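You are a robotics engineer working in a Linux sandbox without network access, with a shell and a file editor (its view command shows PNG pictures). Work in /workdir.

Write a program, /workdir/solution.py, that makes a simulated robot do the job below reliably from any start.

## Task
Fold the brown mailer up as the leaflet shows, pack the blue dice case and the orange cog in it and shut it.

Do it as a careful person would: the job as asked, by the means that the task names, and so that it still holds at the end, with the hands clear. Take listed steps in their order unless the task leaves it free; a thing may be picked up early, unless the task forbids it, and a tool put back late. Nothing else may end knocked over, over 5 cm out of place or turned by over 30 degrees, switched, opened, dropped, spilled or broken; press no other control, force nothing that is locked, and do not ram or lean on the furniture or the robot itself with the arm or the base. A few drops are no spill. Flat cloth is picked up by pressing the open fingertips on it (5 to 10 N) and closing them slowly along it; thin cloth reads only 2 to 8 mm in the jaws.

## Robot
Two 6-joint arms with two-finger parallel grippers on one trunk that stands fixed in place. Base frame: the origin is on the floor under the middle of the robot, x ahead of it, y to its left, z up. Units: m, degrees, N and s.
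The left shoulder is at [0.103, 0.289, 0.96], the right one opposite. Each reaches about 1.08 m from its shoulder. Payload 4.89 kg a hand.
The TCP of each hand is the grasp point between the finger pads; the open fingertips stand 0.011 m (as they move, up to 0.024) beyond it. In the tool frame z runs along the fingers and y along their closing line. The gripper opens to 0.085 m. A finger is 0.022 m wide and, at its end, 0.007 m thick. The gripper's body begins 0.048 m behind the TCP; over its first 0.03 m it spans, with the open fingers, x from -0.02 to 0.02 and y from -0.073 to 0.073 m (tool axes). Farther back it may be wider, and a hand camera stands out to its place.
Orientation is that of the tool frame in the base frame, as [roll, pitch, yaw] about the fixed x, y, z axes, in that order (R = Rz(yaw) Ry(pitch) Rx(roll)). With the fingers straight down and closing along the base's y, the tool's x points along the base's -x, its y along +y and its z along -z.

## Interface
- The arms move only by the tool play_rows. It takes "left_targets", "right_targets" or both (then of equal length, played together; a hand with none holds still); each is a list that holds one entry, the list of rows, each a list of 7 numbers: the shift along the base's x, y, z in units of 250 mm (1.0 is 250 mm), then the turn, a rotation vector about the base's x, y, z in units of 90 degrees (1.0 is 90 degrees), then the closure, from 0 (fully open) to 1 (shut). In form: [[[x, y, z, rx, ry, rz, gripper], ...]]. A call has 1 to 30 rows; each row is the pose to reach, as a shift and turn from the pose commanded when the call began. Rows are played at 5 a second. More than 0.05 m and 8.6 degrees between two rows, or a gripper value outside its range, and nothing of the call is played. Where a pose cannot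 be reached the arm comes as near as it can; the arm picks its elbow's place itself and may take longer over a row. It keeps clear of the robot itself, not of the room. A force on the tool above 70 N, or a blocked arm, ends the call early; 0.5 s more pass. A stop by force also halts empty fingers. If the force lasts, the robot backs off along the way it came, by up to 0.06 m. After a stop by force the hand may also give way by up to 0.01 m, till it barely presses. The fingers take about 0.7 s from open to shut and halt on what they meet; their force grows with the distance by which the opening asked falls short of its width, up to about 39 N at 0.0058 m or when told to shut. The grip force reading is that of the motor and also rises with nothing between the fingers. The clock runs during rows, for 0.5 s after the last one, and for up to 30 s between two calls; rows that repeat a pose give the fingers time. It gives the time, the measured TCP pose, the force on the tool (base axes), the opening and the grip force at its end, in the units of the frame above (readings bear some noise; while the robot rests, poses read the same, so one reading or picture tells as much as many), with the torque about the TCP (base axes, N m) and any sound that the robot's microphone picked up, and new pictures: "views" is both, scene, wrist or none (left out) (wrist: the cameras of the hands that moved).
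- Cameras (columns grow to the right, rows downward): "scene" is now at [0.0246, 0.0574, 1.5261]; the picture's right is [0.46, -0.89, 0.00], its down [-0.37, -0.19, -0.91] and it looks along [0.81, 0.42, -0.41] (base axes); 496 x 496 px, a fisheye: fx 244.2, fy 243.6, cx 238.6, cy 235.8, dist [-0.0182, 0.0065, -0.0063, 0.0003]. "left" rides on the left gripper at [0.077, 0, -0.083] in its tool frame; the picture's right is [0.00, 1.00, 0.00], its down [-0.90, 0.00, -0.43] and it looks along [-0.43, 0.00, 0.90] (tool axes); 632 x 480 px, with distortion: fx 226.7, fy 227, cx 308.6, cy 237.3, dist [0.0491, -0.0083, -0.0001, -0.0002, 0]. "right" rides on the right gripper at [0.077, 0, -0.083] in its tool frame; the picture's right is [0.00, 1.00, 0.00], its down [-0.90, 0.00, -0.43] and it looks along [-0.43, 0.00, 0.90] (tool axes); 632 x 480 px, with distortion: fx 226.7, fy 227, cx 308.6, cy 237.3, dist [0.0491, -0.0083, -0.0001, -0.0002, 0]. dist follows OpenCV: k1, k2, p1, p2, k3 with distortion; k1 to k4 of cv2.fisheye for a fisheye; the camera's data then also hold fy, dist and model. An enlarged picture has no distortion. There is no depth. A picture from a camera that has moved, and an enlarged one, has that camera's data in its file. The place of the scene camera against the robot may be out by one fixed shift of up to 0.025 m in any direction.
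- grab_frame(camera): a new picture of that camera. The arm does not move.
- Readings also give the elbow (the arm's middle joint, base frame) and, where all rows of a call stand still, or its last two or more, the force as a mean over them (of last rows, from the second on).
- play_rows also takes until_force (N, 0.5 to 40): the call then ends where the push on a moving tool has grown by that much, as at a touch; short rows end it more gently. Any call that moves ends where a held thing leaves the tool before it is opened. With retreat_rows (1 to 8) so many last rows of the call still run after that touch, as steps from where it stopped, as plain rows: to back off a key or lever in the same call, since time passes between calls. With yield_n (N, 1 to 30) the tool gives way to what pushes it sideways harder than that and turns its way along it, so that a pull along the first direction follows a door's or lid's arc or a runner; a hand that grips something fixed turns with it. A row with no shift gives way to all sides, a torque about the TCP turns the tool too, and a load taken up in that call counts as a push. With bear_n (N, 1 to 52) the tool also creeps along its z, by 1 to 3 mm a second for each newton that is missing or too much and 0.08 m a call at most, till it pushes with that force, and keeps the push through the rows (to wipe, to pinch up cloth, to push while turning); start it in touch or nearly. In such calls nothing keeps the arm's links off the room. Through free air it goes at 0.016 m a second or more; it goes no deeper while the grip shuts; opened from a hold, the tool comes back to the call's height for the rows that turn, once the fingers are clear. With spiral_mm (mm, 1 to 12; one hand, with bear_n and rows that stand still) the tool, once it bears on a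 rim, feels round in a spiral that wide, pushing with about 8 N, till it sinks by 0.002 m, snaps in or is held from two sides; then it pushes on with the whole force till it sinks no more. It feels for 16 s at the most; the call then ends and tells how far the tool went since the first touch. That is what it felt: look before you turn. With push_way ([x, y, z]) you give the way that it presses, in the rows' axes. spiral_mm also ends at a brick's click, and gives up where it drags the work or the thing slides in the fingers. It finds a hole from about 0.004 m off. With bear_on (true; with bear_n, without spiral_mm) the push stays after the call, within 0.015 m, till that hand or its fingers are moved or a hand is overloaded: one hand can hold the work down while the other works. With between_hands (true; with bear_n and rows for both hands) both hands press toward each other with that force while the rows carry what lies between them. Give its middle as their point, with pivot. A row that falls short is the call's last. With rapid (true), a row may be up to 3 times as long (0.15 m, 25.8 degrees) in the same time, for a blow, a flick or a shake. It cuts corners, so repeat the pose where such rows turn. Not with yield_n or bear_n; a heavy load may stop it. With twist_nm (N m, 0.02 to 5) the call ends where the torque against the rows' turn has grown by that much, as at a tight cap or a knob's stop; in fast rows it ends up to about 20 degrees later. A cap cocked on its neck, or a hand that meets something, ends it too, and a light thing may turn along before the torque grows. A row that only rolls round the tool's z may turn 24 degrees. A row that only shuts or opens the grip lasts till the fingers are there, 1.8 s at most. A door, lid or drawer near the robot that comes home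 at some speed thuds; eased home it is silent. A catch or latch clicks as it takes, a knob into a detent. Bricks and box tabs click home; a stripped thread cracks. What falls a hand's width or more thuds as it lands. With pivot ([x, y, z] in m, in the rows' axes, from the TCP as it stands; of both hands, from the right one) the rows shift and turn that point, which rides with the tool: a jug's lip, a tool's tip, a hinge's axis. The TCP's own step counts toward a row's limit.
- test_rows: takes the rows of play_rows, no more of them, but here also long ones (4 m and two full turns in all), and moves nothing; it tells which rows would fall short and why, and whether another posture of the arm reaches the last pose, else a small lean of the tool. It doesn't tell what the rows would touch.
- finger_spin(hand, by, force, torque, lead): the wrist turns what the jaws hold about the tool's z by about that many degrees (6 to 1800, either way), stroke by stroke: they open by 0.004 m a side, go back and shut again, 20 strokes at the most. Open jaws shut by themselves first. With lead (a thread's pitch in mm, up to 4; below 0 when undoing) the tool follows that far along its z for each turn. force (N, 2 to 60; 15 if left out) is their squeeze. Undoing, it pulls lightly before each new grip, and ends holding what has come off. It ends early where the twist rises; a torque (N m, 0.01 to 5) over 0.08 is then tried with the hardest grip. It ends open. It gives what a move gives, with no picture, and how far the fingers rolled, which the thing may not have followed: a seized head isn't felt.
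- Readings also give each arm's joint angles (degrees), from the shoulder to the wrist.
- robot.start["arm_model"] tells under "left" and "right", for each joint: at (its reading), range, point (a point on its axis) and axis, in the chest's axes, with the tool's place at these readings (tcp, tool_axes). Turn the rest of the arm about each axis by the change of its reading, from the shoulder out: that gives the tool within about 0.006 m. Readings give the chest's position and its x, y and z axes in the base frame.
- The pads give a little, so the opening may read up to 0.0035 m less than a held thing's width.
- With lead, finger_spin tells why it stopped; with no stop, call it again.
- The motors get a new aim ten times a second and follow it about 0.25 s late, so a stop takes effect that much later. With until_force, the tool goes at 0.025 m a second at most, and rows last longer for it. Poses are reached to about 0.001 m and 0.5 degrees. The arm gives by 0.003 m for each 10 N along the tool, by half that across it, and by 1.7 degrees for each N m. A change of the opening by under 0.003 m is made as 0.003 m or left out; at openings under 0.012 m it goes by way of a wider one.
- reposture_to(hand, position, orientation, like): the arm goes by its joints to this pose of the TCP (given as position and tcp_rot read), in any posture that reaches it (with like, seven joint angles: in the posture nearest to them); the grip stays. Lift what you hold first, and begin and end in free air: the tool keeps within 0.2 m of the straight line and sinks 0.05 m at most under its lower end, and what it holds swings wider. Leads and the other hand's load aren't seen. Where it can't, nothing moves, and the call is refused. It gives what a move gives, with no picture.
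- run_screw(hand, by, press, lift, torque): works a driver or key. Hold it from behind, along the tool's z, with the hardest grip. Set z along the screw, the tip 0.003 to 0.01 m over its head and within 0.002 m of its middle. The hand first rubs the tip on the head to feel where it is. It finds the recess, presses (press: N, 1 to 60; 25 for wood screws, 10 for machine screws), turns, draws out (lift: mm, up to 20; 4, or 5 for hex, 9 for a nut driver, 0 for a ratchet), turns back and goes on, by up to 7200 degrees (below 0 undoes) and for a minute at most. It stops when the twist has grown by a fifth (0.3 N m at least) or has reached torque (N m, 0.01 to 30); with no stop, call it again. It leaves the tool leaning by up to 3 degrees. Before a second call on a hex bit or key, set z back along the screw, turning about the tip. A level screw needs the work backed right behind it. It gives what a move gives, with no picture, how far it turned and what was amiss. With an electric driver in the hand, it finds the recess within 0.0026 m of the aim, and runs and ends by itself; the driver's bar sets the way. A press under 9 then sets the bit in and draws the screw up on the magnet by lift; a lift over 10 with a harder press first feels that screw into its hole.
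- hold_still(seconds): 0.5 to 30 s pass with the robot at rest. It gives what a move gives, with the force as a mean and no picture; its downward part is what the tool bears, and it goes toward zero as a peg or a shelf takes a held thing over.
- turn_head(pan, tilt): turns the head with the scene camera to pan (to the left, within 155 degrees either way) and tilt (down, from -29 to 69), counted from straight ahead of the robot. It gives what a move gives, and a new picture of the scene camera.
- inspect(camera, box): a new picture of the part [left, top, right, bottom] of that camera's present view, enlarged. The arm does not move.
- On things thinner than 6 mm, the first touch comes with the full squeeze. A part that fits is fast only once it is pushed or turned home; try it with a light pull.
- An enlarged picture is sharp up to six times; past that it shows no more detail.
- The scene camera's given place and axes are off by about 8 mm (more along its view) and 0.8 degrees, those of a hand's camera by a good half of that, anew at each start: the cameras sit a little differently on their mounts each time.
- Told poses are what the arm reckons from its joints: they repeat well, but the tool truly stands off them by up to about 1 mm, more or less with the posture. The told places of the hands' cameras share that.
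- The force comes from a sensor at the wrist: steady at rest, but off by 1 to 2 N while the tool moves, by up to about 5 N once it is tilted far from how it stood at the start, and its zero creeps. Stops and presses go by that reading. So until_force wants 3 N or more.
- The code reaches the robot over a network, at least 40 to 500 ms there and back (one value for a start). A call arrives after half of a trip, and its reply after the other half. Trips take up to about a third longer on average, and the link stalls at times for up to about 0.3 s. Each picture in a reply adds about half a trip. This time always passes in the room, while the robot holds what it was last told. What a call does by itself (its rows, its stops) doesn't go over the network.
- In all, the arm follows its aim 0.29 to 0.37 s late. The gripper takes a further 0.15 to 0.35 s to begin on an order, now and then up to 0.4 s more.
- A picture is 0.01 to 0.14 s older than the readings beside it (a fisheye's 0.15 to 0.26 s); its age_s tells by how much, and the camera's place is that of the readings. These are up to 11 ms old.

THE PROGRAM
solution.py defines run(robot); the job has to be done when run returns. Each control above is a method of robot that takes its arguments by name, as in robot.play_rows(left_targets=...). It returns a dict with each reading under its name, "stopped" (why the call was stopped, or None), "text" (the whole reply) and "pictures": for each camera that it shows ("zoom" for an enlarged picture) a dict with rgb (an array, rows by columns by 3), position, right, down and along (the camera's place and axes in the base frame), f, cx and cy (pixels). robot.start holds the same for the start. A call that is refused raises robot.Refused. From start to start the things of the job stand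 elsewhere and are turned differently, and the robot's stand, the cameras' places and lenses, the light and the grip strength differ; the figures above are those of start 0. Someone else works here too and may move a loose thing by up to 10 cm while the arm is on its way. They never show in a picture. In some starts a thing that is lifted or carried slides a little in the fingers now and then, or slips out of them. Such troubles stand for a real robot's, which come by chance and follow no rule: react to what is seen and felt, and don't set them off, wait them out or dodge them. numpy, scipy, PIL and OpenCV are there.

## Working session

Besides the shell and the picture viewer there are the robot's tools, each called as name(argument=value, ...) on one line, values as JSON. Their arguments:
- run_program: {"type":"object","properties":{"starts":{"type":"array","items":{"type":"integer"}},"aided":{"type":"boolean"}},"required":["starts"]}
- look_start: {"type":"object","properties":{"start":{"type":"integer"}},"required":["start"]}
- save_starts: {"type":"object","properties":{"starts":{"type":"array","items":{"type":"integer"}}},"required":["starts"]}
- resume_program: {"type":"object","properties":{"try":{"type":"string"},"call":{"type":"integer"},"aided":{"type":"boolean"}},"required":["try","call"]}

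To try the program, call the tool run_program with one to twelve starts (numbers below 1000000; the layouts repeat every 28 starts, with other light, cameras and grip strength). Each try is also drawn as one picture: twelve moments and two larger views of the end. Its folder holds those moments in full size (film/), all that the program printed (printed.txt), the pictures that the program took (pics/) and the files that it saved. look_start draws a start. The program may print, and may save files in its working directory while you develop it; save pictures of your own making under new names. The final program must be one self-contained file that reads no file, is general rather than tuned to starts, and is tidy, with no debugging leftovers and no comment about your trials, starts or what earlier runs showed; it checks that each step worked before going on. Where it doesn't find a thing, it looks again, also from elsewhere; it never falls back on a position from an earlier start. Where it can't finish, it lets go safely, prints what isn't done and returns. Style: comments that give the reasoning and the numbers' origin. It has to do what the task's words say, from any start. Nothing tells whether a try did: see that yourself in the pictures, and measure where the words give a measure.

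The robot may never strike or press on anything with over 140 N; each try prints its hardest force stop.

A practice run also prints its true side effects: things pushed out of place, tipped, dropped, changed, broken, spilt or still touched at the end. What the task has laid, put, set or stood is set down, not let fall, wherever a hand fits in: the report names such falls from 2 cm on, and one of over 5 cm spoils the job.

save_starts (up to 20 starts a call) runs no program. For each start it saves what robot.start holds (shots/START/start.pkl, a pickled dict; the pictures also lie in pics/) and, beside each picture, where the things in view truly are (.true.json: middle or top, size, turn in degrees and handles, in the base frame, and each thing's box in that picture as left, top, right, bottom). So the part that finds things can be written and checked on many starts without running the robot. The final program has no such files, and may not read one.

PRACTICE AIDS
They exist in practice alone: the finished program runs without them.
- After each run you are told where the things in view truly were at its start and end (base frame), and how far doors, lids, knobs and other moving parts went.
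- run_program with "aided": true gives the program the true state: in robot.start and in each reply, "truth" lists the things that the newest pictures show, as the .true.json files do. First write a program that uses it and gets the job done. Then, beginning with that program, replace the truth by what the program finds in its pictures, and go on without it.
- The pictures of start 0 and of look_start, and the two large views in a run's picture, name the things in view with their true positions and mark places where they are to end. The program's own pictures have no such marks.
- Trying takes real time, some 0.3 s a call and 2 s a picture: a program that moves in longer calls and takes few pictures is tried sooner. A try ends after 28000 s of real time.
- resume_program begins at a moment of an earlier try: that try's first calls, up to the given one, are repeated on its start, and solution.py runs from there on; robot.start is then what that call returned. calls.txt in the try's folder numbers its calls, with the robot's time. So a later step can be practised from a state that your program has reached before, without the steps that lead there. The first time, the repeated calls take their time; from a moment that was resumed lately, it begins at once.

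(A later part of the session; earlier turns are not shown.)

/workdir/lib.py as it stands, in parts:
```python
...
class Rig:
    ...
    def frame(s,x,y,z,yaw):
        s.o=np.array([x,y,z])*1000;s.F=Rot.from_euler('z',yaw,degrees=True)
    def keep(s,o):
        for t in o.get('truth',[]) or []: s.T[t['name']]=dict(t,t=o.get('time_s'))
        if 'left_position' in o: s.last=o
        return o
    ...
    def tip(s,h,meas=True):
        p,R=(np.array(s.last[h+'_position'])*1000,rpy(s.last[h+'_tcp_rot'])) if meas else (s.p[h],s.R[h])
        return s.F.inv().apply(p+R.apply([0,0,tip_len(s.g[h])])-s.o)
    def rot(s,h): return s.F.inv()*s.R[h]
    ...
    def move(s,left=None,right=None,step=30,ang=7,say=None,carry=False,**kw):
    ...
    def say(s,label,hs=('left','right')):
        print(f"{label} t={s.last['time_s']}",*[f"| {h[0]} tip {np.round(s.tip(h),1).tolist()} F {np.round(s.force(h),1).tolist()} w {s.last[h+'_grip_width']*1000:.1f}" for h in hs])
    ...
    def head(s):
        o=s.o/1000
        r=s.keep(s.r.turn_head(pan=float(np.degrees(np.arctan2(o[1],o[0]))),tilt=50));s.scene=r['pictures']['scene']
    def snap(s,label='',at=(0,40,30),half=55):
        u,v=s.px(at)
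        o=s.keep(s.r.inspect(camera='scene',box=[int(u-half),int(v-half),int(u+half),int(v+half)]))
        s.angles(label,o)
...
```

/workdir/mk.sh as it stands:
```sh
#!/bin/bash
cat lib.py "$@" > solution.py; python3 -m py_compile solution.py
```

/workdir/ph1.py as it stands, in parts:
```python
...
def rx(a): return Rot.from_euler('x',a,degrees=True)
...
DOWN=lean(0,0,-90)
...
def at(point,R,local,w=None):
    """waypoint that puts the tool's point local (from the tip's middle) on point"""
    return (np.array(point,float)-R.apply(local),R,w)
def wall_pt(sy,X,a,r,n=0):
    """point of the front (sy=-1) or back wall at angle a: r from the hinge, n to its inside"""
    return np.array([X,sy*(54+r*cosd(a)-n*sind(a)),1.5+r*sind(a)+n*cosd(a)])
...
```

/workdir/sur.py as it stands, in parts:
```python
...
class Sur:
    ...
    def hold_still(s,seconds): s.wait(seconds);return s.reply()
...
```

resume_program(try="017_start5", call=83, aided=true)

```text
start 5: the program ran to its end; ended at 222 s after 22 calls; force stops 0; side effects: pm box is still touched; pm box front is still touched; pm box left side is still touched; pm box left inner is still touched; picture: runs/019_start5/film.png
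truly, at the start (base frame, m): brown mailer middle [0.642, -0.033, 0.741], turned -90.0 degrees; blue dice case middle [0.807, -0.295, 0.749], turned -178.0 degrees; brown mailer inside top [0.646, -0.033, 0.743], turned -90.0 degrees; orange cog middle [0.825, 0.233, 0.748], turned 151.0 degrees; brown mailer right inner wall middle [0.641, -0.227, 0.741], turned to 0.0 degrees (shut 90.0, open 0.0); brown mailer right wall top middle [0.641, -0.193, 0.741], turned to 0.0 degrees (shut 90.0, open 0.0); brown mailer right back ear middle [0.726, -0.147, 0.741], turned to 0.0 degrees (shut 90.0, open 0.0); brown mailer right outer wall middle [0.641, -0.158, 0.741], turned to -0.0 degrees (shut 90.0, open 0.0); brown mailer right lid wing middle [0.811, -0.138, 0.741], turned to 0.0 degrees (shut 90.0, open 0.0); brown mailer right front ear middle [0.557, -0.146, 0.741], turned to -0.0 degrees (shut 90.0, open 0.0); brown mailer left inner wall middle [0.642, 0.161, 0.741], turned to 0.0 degrees (shut 90.0, open 0.0); brown mailer left wall top middle [0.642, 0.127, 0.741], turned to 0.0 degrees (shut 90.0, open 0.0); brown mailer left outer wall middle [0.642, 0.092, 0.741], turned to -0.0 degrees (shut 90.0, open 0.0); brown mailer left front ear middle [0.558, 0.081, 0.741], turned to -0.0 degrees (shut 90.0, open 0.0); brown mailer left back ear middle [0.726, 0.081, 0.741], turned to 0.0 degrees (shut 90.0, open 0.0); brown mailer back wall middle [0.727, -0.033, 0.741], turned to -0.0 degrees (shut 90.0, open 0.0)
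truly, at the end (base frame, m): brown mailer middle [0.583, -0.054, 0.742], turned -87.0 degrees; blue dice case middle [0.807, -0.295, 0.749], turned -178.0 degrees; brown mailer inside top [0.587, -0.054, 0.743], turned -87.0 degrees; brown mailer left inner wall middle [0.579, 0.031, 0.778], turned to 122.5 degrees (shut 90.0, open 0.0); brown mailer left outer wall middle [0.579, 0.039, 0.773], turned to 90.4 degrees (shut 90.0, open 0.0); brown mailer left front ear middle [0.549, 0.035, 0.772], turned to 90.0 degrees (shut 90.0, open 0.0); brown mailer left wall top middle [0.579, 0.036, 0.807], turned to 52.3 degrees (shut 90.0, open 0.0); brown mailer front wall middle [0.529, -0.056, 0.773], turned to 89.5 degrees (shut 90.0, open 0.0); brown mailer right front ear middle [0.557, -0.145, 0.772], turned to 88.5 degrees (shut 90.0, open 0.0); brown mailer right outer wall middle [0.589, -0.179, 0.742], turned to 0.3 degrees (shut 90.0, open 0.0); brown mailer right back ear middle [0.624, -0.144, 0.776], turned to 83.8 degrees (shut 90.0, open 0.0); brown mailer back wall middle [0.644, -0.051, 0.772], turned to 78.1 degrees (shut 90.0, open 0.0); brown mailer lid middle [0.66, -0.05, 0.855], turned to 1.3 degrees (shut 90.0, open 0.0); brown mailer right inner wall middle [0.592, -0.248, 0.742], turned to 0.0 degrees (shut 90.0, open 0.0); brown mailer right lid wing middle [0.664, -0.155, 0.855], turned to 0.0 degrees (shut 90.0, open 0.0); brown mailer tuck flap middle [0.674, -0.05, 0.934], turned to 0.9 degrees (shut 90.0, open 0.0)
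truly, parts that move: brown mailer right inner wall turns from 90 (shut) to 0 (open) degrees: 0 at the start, 0 to 0 on the way, 0 at the end; brown mailer right wall top turns from 90 (shut) to 0 (open) degrees: 0 at the start, 0 to 0.1 on the way, 0.1 at the end; brown mailer right back ear turns from 90 (shut) to 0 (open) degrees: 0 at the start, 0 to 83.9 on the way, 83.8 at the end; brown mailer right outer wall turns from 90 (shut) to 0 (open) degrees: -0 at the start, -0 to 0.4 on the way, 0.3 at the end; brown mailer right lid wing turns from 90 (shut) to 0 (open) degrees: 0 at the start, 0 to 0 on the way, 0 at the end; brown mailer right front ear turns from 90 (shut) to 0 (open) degrees: -0 at the start, -0 to 88.6 on the way, 88.5 at the end; brown mailer left inner wall turns from 90 (shut) to 0 (open) degrees: 0 at the start, 0 to 122.5 on the way, 122.5 at the end; brown mailer left wall top turns from 90 (shut) to 0 (open) degrees: 0 at the start, -0.3 to 58.7 on the way, 52.3 at the end
start t=174.4 | l tip [-164.9, -28.7, 92.7] F [-0.2, 0.3, 0.1] w 0.0 | r tip [38.7, -53.1, 8.7] F [3.6, -4.2, 22.6] w 3.2
lifted t=180.9 | r tip [40.0, -48.0, 56.4] F [1.1, 0.1, -2.1] w 3.2
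  # lifted BW=65 FW=64 LBE=83 LFE=91 RBE=84 RFE=88 [([0.0, 0.0, 26.0], -87.0, 27)]
under t=182.7 | l tip [-210.9, -36.0, 8.7] F [0.9, 0.6, 1.2] w 0.0
lowered t=185.0 | l tip [-208.7, -35.3, 13.2] F [0.2, 0.6, 1.5] w 0.0 | r tip [37.7, -53.5, 9.4] F [1.8, 0.5, -0.4] w 3.2
holdw t=187.3 | r tip [37.8, -53.3, 4.0] F [1.9, -2.8, 21.0] w 3.2
  # lowered BW=65 FW=90 LBE=83 LFE=91 LIW=6 LOW=12 LWT=7 RBE=84 RFE=88 [([-1.0, 1.0, 2.0], -88.0, 0)]
  # pre BW=65 FW=90 LBE=83 LFE=91 LIW=1 LOW=27 LWT=1 RBE=84 RFE=88 [([-1.0, 1.0, 2.0], -88.0, 0)]
upright t=198.4 | l tip [-60.5, 57.3, 152.0] F [1.9, 1.9, 2.4] w 0.0
  # upright BW=91 FW=90 LBE=83 LFE=91 LLW=3 L=7 RBE=84 RFE=88 TF=1 [([-1.0, 1.0, 2.0], -88.0, 0)]
  # released BW=77 FW=90 LBE=83 LFE=91 LIW=1 LLW=2 LWT=1 L=1 RBE=84 RFE=88 [([-1.0, 1.0, 2.0], -88.0, 0)]
S98 t=210.3 | l tip [-86.7, -9.4, 116.5] F [-1.3, 0.5, 1.0] w 0.0
  # S98 BW=76 FW=90 LBE=90 LFE=91 LIW=9 LLW=2 LOW=90 LWT=10 L=1 RBE=84 RFE=88 [([-1.0, 1.0, 2.0], -88.0, 0)]
   ! ['stopped in row 16 (left hand): the held thing left the tool; the commanded pose is now the measured one']
T150 t=216.4 | l tip [-79.0, -9.2, 25.5] F [-0.7, 1.8, 2.1] w 35.7
  # T150 BW=77 FW=90 LBE=91 LFE=91 LIW=88 LLW=2 LOW=89 LWT=59 L=1 RBE=84 RFE=88 [([-1.0, 1.0, 1.0], -88.0, 0)]
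lock t=221.8 | l tip [-90.7, -9.5, 14.3] F [3.0, 1.3, 0.6] w 15.7
  # lock BW=78 FW=90 LBE=90 LFE=90 LIW=122 LLW=2 LOW=90 LWT=52 L=1 RBE=84 RFE=88 [([-1.0, 1.0, 1.0], -87.0, 0)]
```

resume_program(try="017_start5", call=35, aided=true)

```text
start 5: the program ran to its end; ended at 93 s after 15 calls; force stops 0; side effects: pm box left inner is still touched; picture: runs/020_start5/film.png
truly, at the start (base frame, m): brown mailer middle [0.642, -0.033, 0.741], turned -90.0 degrees; blue dice case middle [0.807, -0.295, 0.749], turned -178.0 degrees; brown mailer inside top [0.646, -0.033, 0.743], turned -90.0 degrees; orange cog middle [0.825, 0.233, 0.748], turned 151.0 degrees; brown mailer right inner wall middle [0.641, -0.227, 0.741], turned to 0.0 degrees (shut 90.0, open 0.0); brown mailer right wall top middle [0.641, -0.193, 0.741], turned to 0.0 degrees (shut 90.0, open 0.0); brown mailer right back ear middle [0.726, -0.147, 0.741], turned to 0.0 degrees (shut 90.0, open 0.0); brown mailer right outer wall middle [0.641, -0.158, 0.741], turned to -0.0 degrees (shut 90.0, open 0.0); brown mailer right lid wing middle [0.811, -0.138, 0.741], turned to 0.0 degrees (shut 90.0, open 0.0); brown mailer right front ear middle [0.557, -0.146, 0.741], turned to -0.0 degrees (shut 90.0, open 0.0); brown mailer left inner wall middle [0.642, 0.161, 0.741], turned to 0.0 degrees (shut 90.0, open 0.0); brown mailer left wall top middle [0.642, 0.127, 0.741], turned to 0.0 degrees (shut 90.0, open 0.0); brown mailer left outer wall middle [0.642, 0.092, 0.741], turned to -0.0 degrees (shut 90.0, open 0.0); brown mailer left front ear middle [0.558, 0.081, 0.741], turned to -0.0 degrees (shut 90.0, open 0.0); brown mailer left back ear middle [0.726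, 0.081, 0.741], turned to 0.0 degrees (shut 90.0, open 0.0); brown mailer back wall middle [0.727, -0.033, 0.741], turned to -0.0 degrees (shut 90.0, open 0.0)
truly, at the end (base frame, m): brown mailer middle [0.516, -0.059, 0.742], turned -88.0 degrees; blue dice case middle [0.807, -0.295, 0.749], turned -178.0 degrees; brown mailer inside top [0.52, -0.059, 0.743], turned -88.0 degrees; orange cog middle [0.825, 0.233, 0.748], turned 151.0 degrees; brown mailer left inner wall middle [0.511, 0.135, 0.741], turned to 0.4 degrees (shut 90.0, open 0.0); brown mailer left wall top middle [0.512, 0.101, 0.741], turned to -0.4 degrees (shut 90.0, open 0.0); brown mailer left outer wall middle [0.513, 0.066, 0.742], turned to 0.0 degrees (shut 90.0, open 0.0); brown mailer left back ear middle [0.578, 0.049, 0.774], turned to -45.2 degrees (shut 90.0, open 0.0); brown mailer left front ear middle [0.439, 0.053, 0.764], turned to 0.2 degrees (shut 90.0, open 0.0); brown mailer left lid wing middle [0.544, 0.047, 0.855], turned to 0.0 degrees (shut 90.0, open 0.0); brown mailer tuck flap middle [0.529, -0.059, 0.933], turned to 1.0 degrees (shut 90.0, open 0.0); brown mailer back wall middle [0.564, -0.058, 0.773], turned to 101.0 degrees (shut 90.0, open 0.0); brown mailer lid middle [0.547, -0.058, 0.855], turned to 1.5 degrees (shut 90.0, open 0.0); brown mailer front wall middle [0.441, -0.061, 0.765], turned to 47.6 degrees (shut 90.0, open 0.0); brown mailer right lid wing middle [0.55, -0.164, 0.855], turned to 0.0 degrees (shut 90.0, open 0.0); brown mailer right back ear middle [0.584, -0.164, 0.774], turned to -45.2 degrees (shut 90.0, open 0.0)
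truly, parts that move: brown mailer right inner wall turns from 90 (shut) to 0 (open) degrees: 0 at the start, 0 to 0 on the way, 0 at the end; brown mailer right wall top turns from 90 (shut) to 0 (open) degrees: 0 at the start, 0 to 0 on the way, 0 at the end; brown mailer right back ear turns from 90 (shut) to 0 (open) degrees: 0 at the start, -78.8 to 0.1 on the way, -45.2 at the end; brown mailer right outer wall turns from 90 (shut) to 0 (open) degrees: -0 at the start, -0 to -0 on the way, 0 at the end; brown mailer right lid wing turns from 90 (shut) to 0 (open) degrees: 0 at the start, 0 to 0 on the way, 0 at the end; brown mailer right front ear turns from 90 (shut) to 0 (open) degrees: -0 at the start, -0 to -0 on the way, 0 at the end; brown mailer left inner wall turns from 90 (shut) to 0 (open) degrees: 0 at the start, 0 to 0.5 on the way, 0.4 at the end; brown mailer left wall top turns from 90 (shut) to 0 (open) degrees: 0 at the start, -0.5 to 0 on the way, -0.4 at the end
start t=68.8 | l tip [-177.6, -52.6, 4.8] F [2.6, -3.3, 34.1] w 76.6 | r tip [2.9, -40.8, 28.8] F [4.6, 11.6, 31.7] w 0.0
more t=71.4 | r tip [0.3, 19.0, 23.8] F [4.4, 6.4, 29.2] w 0.0
  #  BW=152 FW=59 LBE=-36 RBE=-36 [([-1.0, -3.0, 1.0], -88.0, 0)]
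more t=73.1 | r tip [0.3, 16.7, 19.8] F [4.0, 3.3, 27.3] w 0.0
  #  BW=157 FW=59 LBE=-56 RBE=-56 [([-1.0, -3.0, 1.0], -88.0, 0)]
more t=74.7 | r tip [0.4, 14.9, 15.1] F [3.2, 1.7, 24.3] w 0.0
  #  BW=162 FW=50 LBE=-76 L=-2 RBE=-76 [([-1.0, -3.0, 1.0], -88.0, 0)]
more t=76.3 | r tip [0.2, 14.6, 14.5] F [4.1, 3.5, 29.5] w 0.0
  #  BW=163 FW=48 LBE=-78 L=-2 RBE=-78 [([-1.0, -3.0, 1.0], -88.0, 0)]
more t=78.0 | r tip [0.2, 14.4, 14.1] F [4.9, 5.1, 34.7] w 0.0
  #  BW=163 FW=48 LBE=-79 L=-2 RBE=-79 [([-1.0, -3.0, 1.0], -88.0, 0)]
  # dwell BW=163 FW=48 LBE=-79 L=-2 RBE=-79 [([-1.0, -3.0, 1.0], -88.0, 0)]
  # B rest BW=101 FW=48 LBE=-45 L=2 RBE=-45 TF=1 [([-1.0, -3.0, 2.0], -88.0, 0)]
```

```bash
cd /workdir; cat > e7.py <<'EOF'
def run(robot):
    r=Rig(robot);r.frame(0.519,-0.06,0.74,-90);r.frame(*(r.o/1000),-90);r.say('start');r.head();r.frame(0.519,-0.06,0.74,-90)
    r.frame(0.5819-0.0609,-0.0589,0.74,-88)
    def face(a,rad,back=0,X=0): return at(wall_pt(1,X,a,rad,-1.5),rx(-back)*DOWN,(11,0,0))
    r.frame(0.519,-0.06,0.74,-90)
    r.p['right']-=.45*np.array(r.last['right_contact_force']);r.unsure.add('right')
    p=r.tip('right',False);R=r.rot('right');r.say('at')
    def out():
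        r.move(right=[face(145,52,15),face(124,52,25),face(126,120,20),face(126,205)]+[face(a,205) for a in range(120,69,-10)],step=35);r.snap('B rest')
    def back(q):
        r.move(right=[face(a,205) for a in range(80,127,10)]+[face(126,120,20),face(124,52,25),face(145,52,15)],step=35)
        r.move(right=[(q,R)],step=6,say='top');r.snap('top')
    r.keep(robot.hold_still(seconds=12));r.snap('dwell')
    out()
    back(p+[0,-1,-3]);out()
    back(p+[0,-2,-6]);out()
EOF
./mk.sh ph1.py e7.py
```

```text
(no output)
```

resume_program(try="017_start5", call=35, aided=true)

```text
start 5: the program ran to its end; ended at 111 s after 15 calls; force stops 0; side effects: pm box left inner is still touched; picture: runs/021_start5/film.png
truly, at the start (base frame, m): brown mailer middle [0.642, -0.033, 0.741], turned -90.0 degrees; blue dice case middle [0.807, -0.295, 0.749], turned -178.0 degrees; brown mailer inside top [0.646, -0.033, 0.743], turned -90.0 degrees; orange cog middle [0.825, 0.233, 0.748], turned 151.0 degrees; brown mailer right inner wall middle [0.641, -0.227, 0.741], turned to 0.0 degrees (shut 90.0, open 0.0); brown mailer right wall top middle [0.641, -0.193, 0.741], turned to 0.0 degrees (shut 90.0, open 0.0); brown mailer right back ear middle [0.726, -0.147, 0.741], turned to 0.0 degrees (shut 90.0, open 0.0); brown mailer right outer wall middle [0.641, -0.158, 0.741], turned to -0.0 degrees (shut 90.0, open 0.0); brown mailer right lid wing middle [0.811, -0.138, 0.741], turned to 0.0 degrees (shut 90.0, open 0.0); brown mailer right front ear middle [0.557, -0.146, 0.741], turned to -0.0 degrees (shut 90.0, open 0.0); brown mailer left inner wall middle [0.642, 0.161, 0.741], turned to 0.0 degrees (shut 90.0, open 0.0); brown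 mailer left wall top middle [0.642, 0.127, 0.741], turned to 0.0 degrees (shut 90.0, open 0.0); brown mailer left outer wall middle [0.642, 0.092, 0.741], turned to -0.0 degrees (shut 90.0, open 0.0); brown mailer left front ear middle [0.558, 0.081, 0.741], turned to -0.0 degrees (shut 90.0, open 0.0); brown mailer left back ear middle [0.726, 0.081, 0.741], turned to 0.0 degrees (shut 90.0, open 0.0); brown mailer back wall middle [0.727, -0.033, 0.741], turned to -0.0 degrees (shut 90.0, open 0.0)
truly, at the end (base frame, m): brown mailer middle [0.516, -0.059, 0.742], turned -88.0 degrees; blue dice case middle [0.807, -0.295, 0.749], turned -178.0 degrees; brown mailer inside top [0.52, -0.059, 0.743], turned -88.0 degrees; orange cog middle [0.825, 0.233, 0.748], turned 151.0 degrees; brown mailer left inner wall middle [0.511, 0.135, 0.741], turned to 0.4 degrees (shut 90.0, open 0.0); brown mailer left wall top middle [0.512, 0.101, 0.741], turned to -0.4 degrees (shut 90.0, open 0.0); brown mailer left outer wall middle [0.513, 0.066, 0.742], turned to 0.0 degrees (shut 90.0, open 0.0); brown mailer left back ear middle [0.578, 0.051, 0.773], turned to -38.1 degrees (shut 90.0, open 0.0); brown mailer left front ear middle [0.442, 0.053, 0.766], turned to 0.2 degrees (shut 90.0, open 0.0); brown mailer tuck flap middle [0.541, -0.058, 0.935], turned to 0.8 degrees (shut 90.0, open 0.0); brown mailer left lid wing middle [0.551, 0.047, 0.856], turned to 0.0 degrees (shut 90.0, open 0.0); brown mailer lid middle [0.554, -0.058, 0.856], turned to 1.6 degrees (shut 90.0, open 0.0); brown mailer right lid wing middle [0.557, -0.163, 0.856], turned to 0.0 degrees (shut 90.0, open 0.0); brown mailer back wall middle [0.566, -0.058, 0.773], turned to 97.3 degrees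 (shut 90.0, open 0.0); brown mailer front wall middle [0.444, -0.061, 0.767], turned to 54.8 degrees (shut 90.0, open 0.0); brown mailer right back ear middle [0.584, -0.166, 0.773], turned to -38.1 degrees (shut 90.0, open 0.0)
truly, parts that move: brown mailer right inner wall turns from 90 (shut) to 0 (open) degrees: 0 at the start, 0 to 0 on the way, 0 at the end; brown mailer right wall top turns from 90 (shut) to 0 (open) degrees: 0 at the start, 0 to 0 on the way, 0 at the end; brown mailer right back ear turns from 90 (shut) to 0 (open) degrees: 0 at the start, -68.7 to 0 on the way, -38.1 at the end; brown mailer right outer wall turns from 90 (shut) to 0 (open) degrees: -0 at the start, -0 to 0.1 on the way, 0 at the end; brown mailer right lid wing turns from 90 (shut) to 0 (open) degrees: 0 at the start, 0 to 0 on the way, 0 at the end; brown mailer right front ear turns from 90 (shut) to 0 (open) degrees: -0 at the start, -0 to -0 on the way, 0 at the end; brown mailer left inner wall turns from 90 (shut) to 0 (open) degrees: 0 at the start, 0 to 0.4 on the way, 0.4 at the end; brown mailer left wall top turns from 90 (shut) to 0 (open) degrees: 0 at the start, -0.4 to 0 on the way, -0.4 at the end
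start t=68.8 | l tip [-179.7, 1.1, 4.8] F [2.8, -3.2, 34.1] w 76.6 | r tip [-0.1, 22.3, 28.8] F [4.0, 11.8, 31.7] w 0.0
at t=70.0 | l tip [-179.7, 1.2, 4.8] F [2.7, -3.4, 34.5] w 76.6 | r tip [0.3, 20.2, 25.8] F [3.6, 8.2, 26.4] w 0.0
  # dwell BW=159 FW=55 LBE=-69 RBE=-69 [([-1.0, -3.0, 1.0], -88.0, 0)]
  # B rest BW=97 FW=55 LBE=-38 L=2 RBE=-38 TF=1 [([-1.0, -3.0, 2.0], -88.0, 0)]
top t=93.9 | r tip [-1.0, 20.1, 21.2] F [6.2, 2.0, 17.2] w 0.0
  # top BW=154 FW=55 LBE=-48 L=1 RBE=-48 [([-1.0, -3.0, 1.0], -88.0, 0)]
  # B rest BW=97 FW=55 LBE=-38 L=2 RBE=-38 TF=1 [([-1.0, -3.0, 2.0], -88.0, 0)]
top t=105.2 | r tip [-0.7, 19.7, 20.8] F [6.2, 3.1, 21.8] w 0.0
  # top BW=155 FW=55 LBE=-51 L=1 RBE=-51 [([-1.0, -3.0, 1.0], -88.0, 0)]
  # B rest BW=97 FW=55 LBE=-38 L=2 RBE=-38 TF=1 [([-1.0, -3.0, 2.0], -88.0, 0)]
```

```bash
cd /workdir
cat > e7.py <<'EOF'
def run(robot):
    r=Rig(robot);r.frame(0.519,-0.06,0.74,-90);r.head()
    def face(a,rad,back=0,X=0): return at(wall_pt(1,X,a,rad,-1.5),rx(-back)*DOWN,(11,0,0))
    r.move(right=[face(126,120,20),face(126,205),face(122,205)],step=35)
    for t in(0,2,3,5,10,20):
        r.move(right=[face(a,205) for a in (90,105,120,130,140)],step=35,say='top')
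        if t: r.keep(robot.hold_still(seconds=t))
        r.snap('top')
        r.move(right=[face(a,205) for a in (130,120,105,90,75,65)],step=35);r.snap(f'rest {t}')
EOF
./mk.sh ph1.py e7.py; sed -n 31,35p runs/017_start5/calls.txt
```

```text
31 63.5 s play_rows
32 63.8 s inspect
33 66.1 s play_rows
34 66.3 s inspect
35 68.8 s play_rows
```

resume_program(try="017_start5", call=33, aided=true)

```text
start 5: the program ran to its end; ended at 157 s after 31 calls; force stops 0; side effects: pm box left inner is still touched; picture: runs/022_start5/film.png
truly, at the start (base frame, m): brown mailer middle [0.642, -0.033, 0.741], turned -90.0 degrees; blue dice case middle [0.807, -0.295, 0.749], turned -178.0 degrees; brown mailer inside top [0.646, -0.033, 0.743], turned -90.0 degrees; orange cog middle [0.825, 0.233, 0.748], turned 151.0 degrees; brown mailer right inner wall middle [0.641, -0.227, 0.741], turned to 0.0 degrees (shut 90.0, open 0.0); brown mailer right wall top middle [0.641, -0.193, 0.741], turned to 0.0 degrees (shut 90.0, open 0.0); brown mailer right back ear middle [0.726, -0.147, 0.741], turned to 0.0 degrees (shut 90.0, open 0.0); brown mailer right outer wall middle [0.641, -0.158, 0.741], turned to -0.0 degrees (shut 90.0, open 0.0); brown mailer right lid wing middle [0.811, -0.138, 0.741], turned to 0.0 degrees (shut 90.0, open 0.0); brown mailer right front ear middle [0.557, -0.146, 0.741], turned to -0.0 degrees (shut 90.0, open 0.0); brown mailer left inner wall middle [0.642, 0.161, 0.741], turned to 0.0 degrees (shut 90.0, open 0.0); brown mailer left wall top middle [0.642, 0.127, 0.741], turned to 0.0 degrees (shut 90.0, open 0.0); brown mailer left outer wall middle [0.642, 0.092, 0.741], turned to -0.0 degrees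 (shut 90.0, open 0.0); brown mailer left front ear middle [0.558, 0.081, 0.741], turned to -0.0 degrees (shut 90.0, open 0.0); brown mailer left back ear middle [0.726, 0.081, 0.741], turned to 0.0 degrees (shut 90.0, open 0.0); brown mailer back wall middle [0.727, -0.033, 0.741], turned to -0.0 degrees (shut 90.0, open 0.0)
truly, at the end (base frame, m): brown mailer middle [0.517, -0.059, 0.742], turned -88.0 degrees; blue dice case middle [0.807, -0.295, 0.749], turned -178.0 degrees; brown mailer inside top [0.521, -0.059, 0.743], turned -88.0 degrees; orange cog middle [0.825, 0.233, 0.748], turned 151.0 degrees; brown mailer left inner wall middle [0.511, 0.135, 0.741], turned to 0.4 degrees (shut 90.0, open 0.0); brown mailer left wall top middle [0.512, 0.101, 0.741], turned to -0.4 degrees (shut 90.0, open 0.0); brown mailer left outer wall middle [0.513, 0.066, 0.742], turned to 0.0 degrees (shut 90.0, open 0.0); brown mailer tuck flap middle [0.608, -0.056, 0.934], turned to 1.0 degrees (shut 90.0, open 0.0); brown mailer left back ear middle [0.574, 0.056, 0.771], turned to -1.1 degrees (shut 90.0, open 0.0); brown mailer left front ear middle [0.444, 0.052, 0.767], turned to 0.2 degrees (shut 90.0, open 0.0); brown mailer lid middle [0.594, -0.057, 0.855], turned to 1.3 degrees (shut 90.0, open 0.0); brown mailer left lid wing middle [0.591, 0.048, 0.855], turned to 0.0 degrees (shut 90.0, open 0.0); brown mailer right lid wing middle [0.597, -0.162, 0.855], turned to 0.0 degrees (shut 90.0, open 0.0); brown mailer back wall middle [0.577, -0.057, 0.772], turned to 77.9 degrees (shut 90.0, open 0.0); brown mailer front wall middle [0.447, -0.061, 0.768], turned to 59.1 degrees (shut 90.0, open 0.0); brown mailer right back ear middle [0.581, -0.171, 0.771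], turned to -1.0 degrees (shut 90.0, open 0.0)
truly, parts that move: brown mailer right inner wall turns from 90 (shut) to 0 (open) degrees: 0 at the start, 0 to 0 on the way, 0 at the end; brown mailer right wall top turns from 90 (shut) to 0 (open) degrees: 0 at the start, 0 to 0 on the way, 0 at the end; brown mailer right back ear turns from 90 (shut) to 0 (open) degrees: 0 at the start, -1 to 0.1 on the way, -1 at the end; brown mailer right outer wall turns from 90 (shut) to 0 (open) degrees: -0 at the start, -0 to -0 on the way, 0 at the end; brown mailer right lid wing turns from 90 (shut) to 0 (open) degrees: 0 at the start, 0 to 0 on the way, 0 at the end; brown mailer right front ear turns from 90 (shut) to 0 (open) degrees: -0 at the start, -0 to -0 on the way, 0 at the end; brown mailer left inner wall turns from 90 (shut) to 0 (open) degrees: 0 at the start, 0 to 0.5 on the way, 0.4 at the end; brown mailer left wall top turns from 90 (shut) to 0 (open) degrees: 0 at the start, -0.5 to 0 on the way, -0.4 at the end
top t=72.9 | r tip [0.2, -91.9, 134.5] F [0.5, 1.2, 0.1] w 0.0
  # top BW=135 FW=59 LBE=-1 L=7 TF=1 [([-1.0, -2.0, 2.0], -88.0, 0)]
  # rest 0 BW=71 FW=59 LBE=-1 L=1 RBE=-0 TF=1 [([-1.0, -2.0, 2.0], -88.0, 0)]
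top t=80.0 | r tip [0.3, -91.3, 134.6] F [0.5, 0.6, -0.3] w 0.0
  # top BW=135 FW=59 LBE=-1 L=6 TF=1 [([-1.0, -2.0, 2.0], -88.0, 0)]
  # rest 2 BW=76 FW=59 LBE=-1 L=1 RBE=-1 TF=1 [([-1.0, -2.0, 2.0], -88.0, 0)]
top t=89.8 | r tip [0.5, -91.6, 134.4] F [0.9, 1.1, -0.8] w 0.0
  # top BW=135 FW=59 LBE=-1 L=6 TF=1 [([-1.0, -2.0, 2.0], -88.0, 0)]
  # rest 3 BW=78 FW=59 LBE=-1 L=1 RBE=-1 TF=1 [([-1.0, -2.0, 2.0], -88.0, 0)]
top t=100.6 | r tip [0.1, -91.6, 134.3] F [0.5, 0.7, 0.1] w 0.0
  # top BW=135 FW=59 LBE=-1 L=6 TF=1 [([-1.0, -2.0, 2.0], -88.0, 0)]
  # rest 5 BW=78 FW=59 LBE=-1 L=1 RBE=-1 TF=1 [([-1.0, -2.0, 2.0], -88.0, 0)]
top t=113.4 | r tip [0.5, -92.1, 134.7] F [0.9, 0.5, 0.0] w 0.0
  # top BW=135 FW=59 LBE=-1 L=6 TF=1 [([-1.0, -2.0, 2.0], -88.0, 0)]
  # rest 10 BW=78 FW=59 LBE=-1 L=1 RBE=-1 TF=1 [([-1.0, -2.0, 2.0], -88.0, 0)]
top t=132.3 | r tip [0.9, -91.4, 135.4] F [0.6, -0.3, 0.7] w 0.0
  # top BW=135 FW=59 LBE=-1 L=6 TF=1 [([-1.0, -2.0, 2.0], -88.0, 0)]
  # rest 20 BW=78 FW=59 LBE=-1 L=1 RBE=-1 TF=1 [([-1.0, -2.0, 2.0], -88.0, 0)]
```

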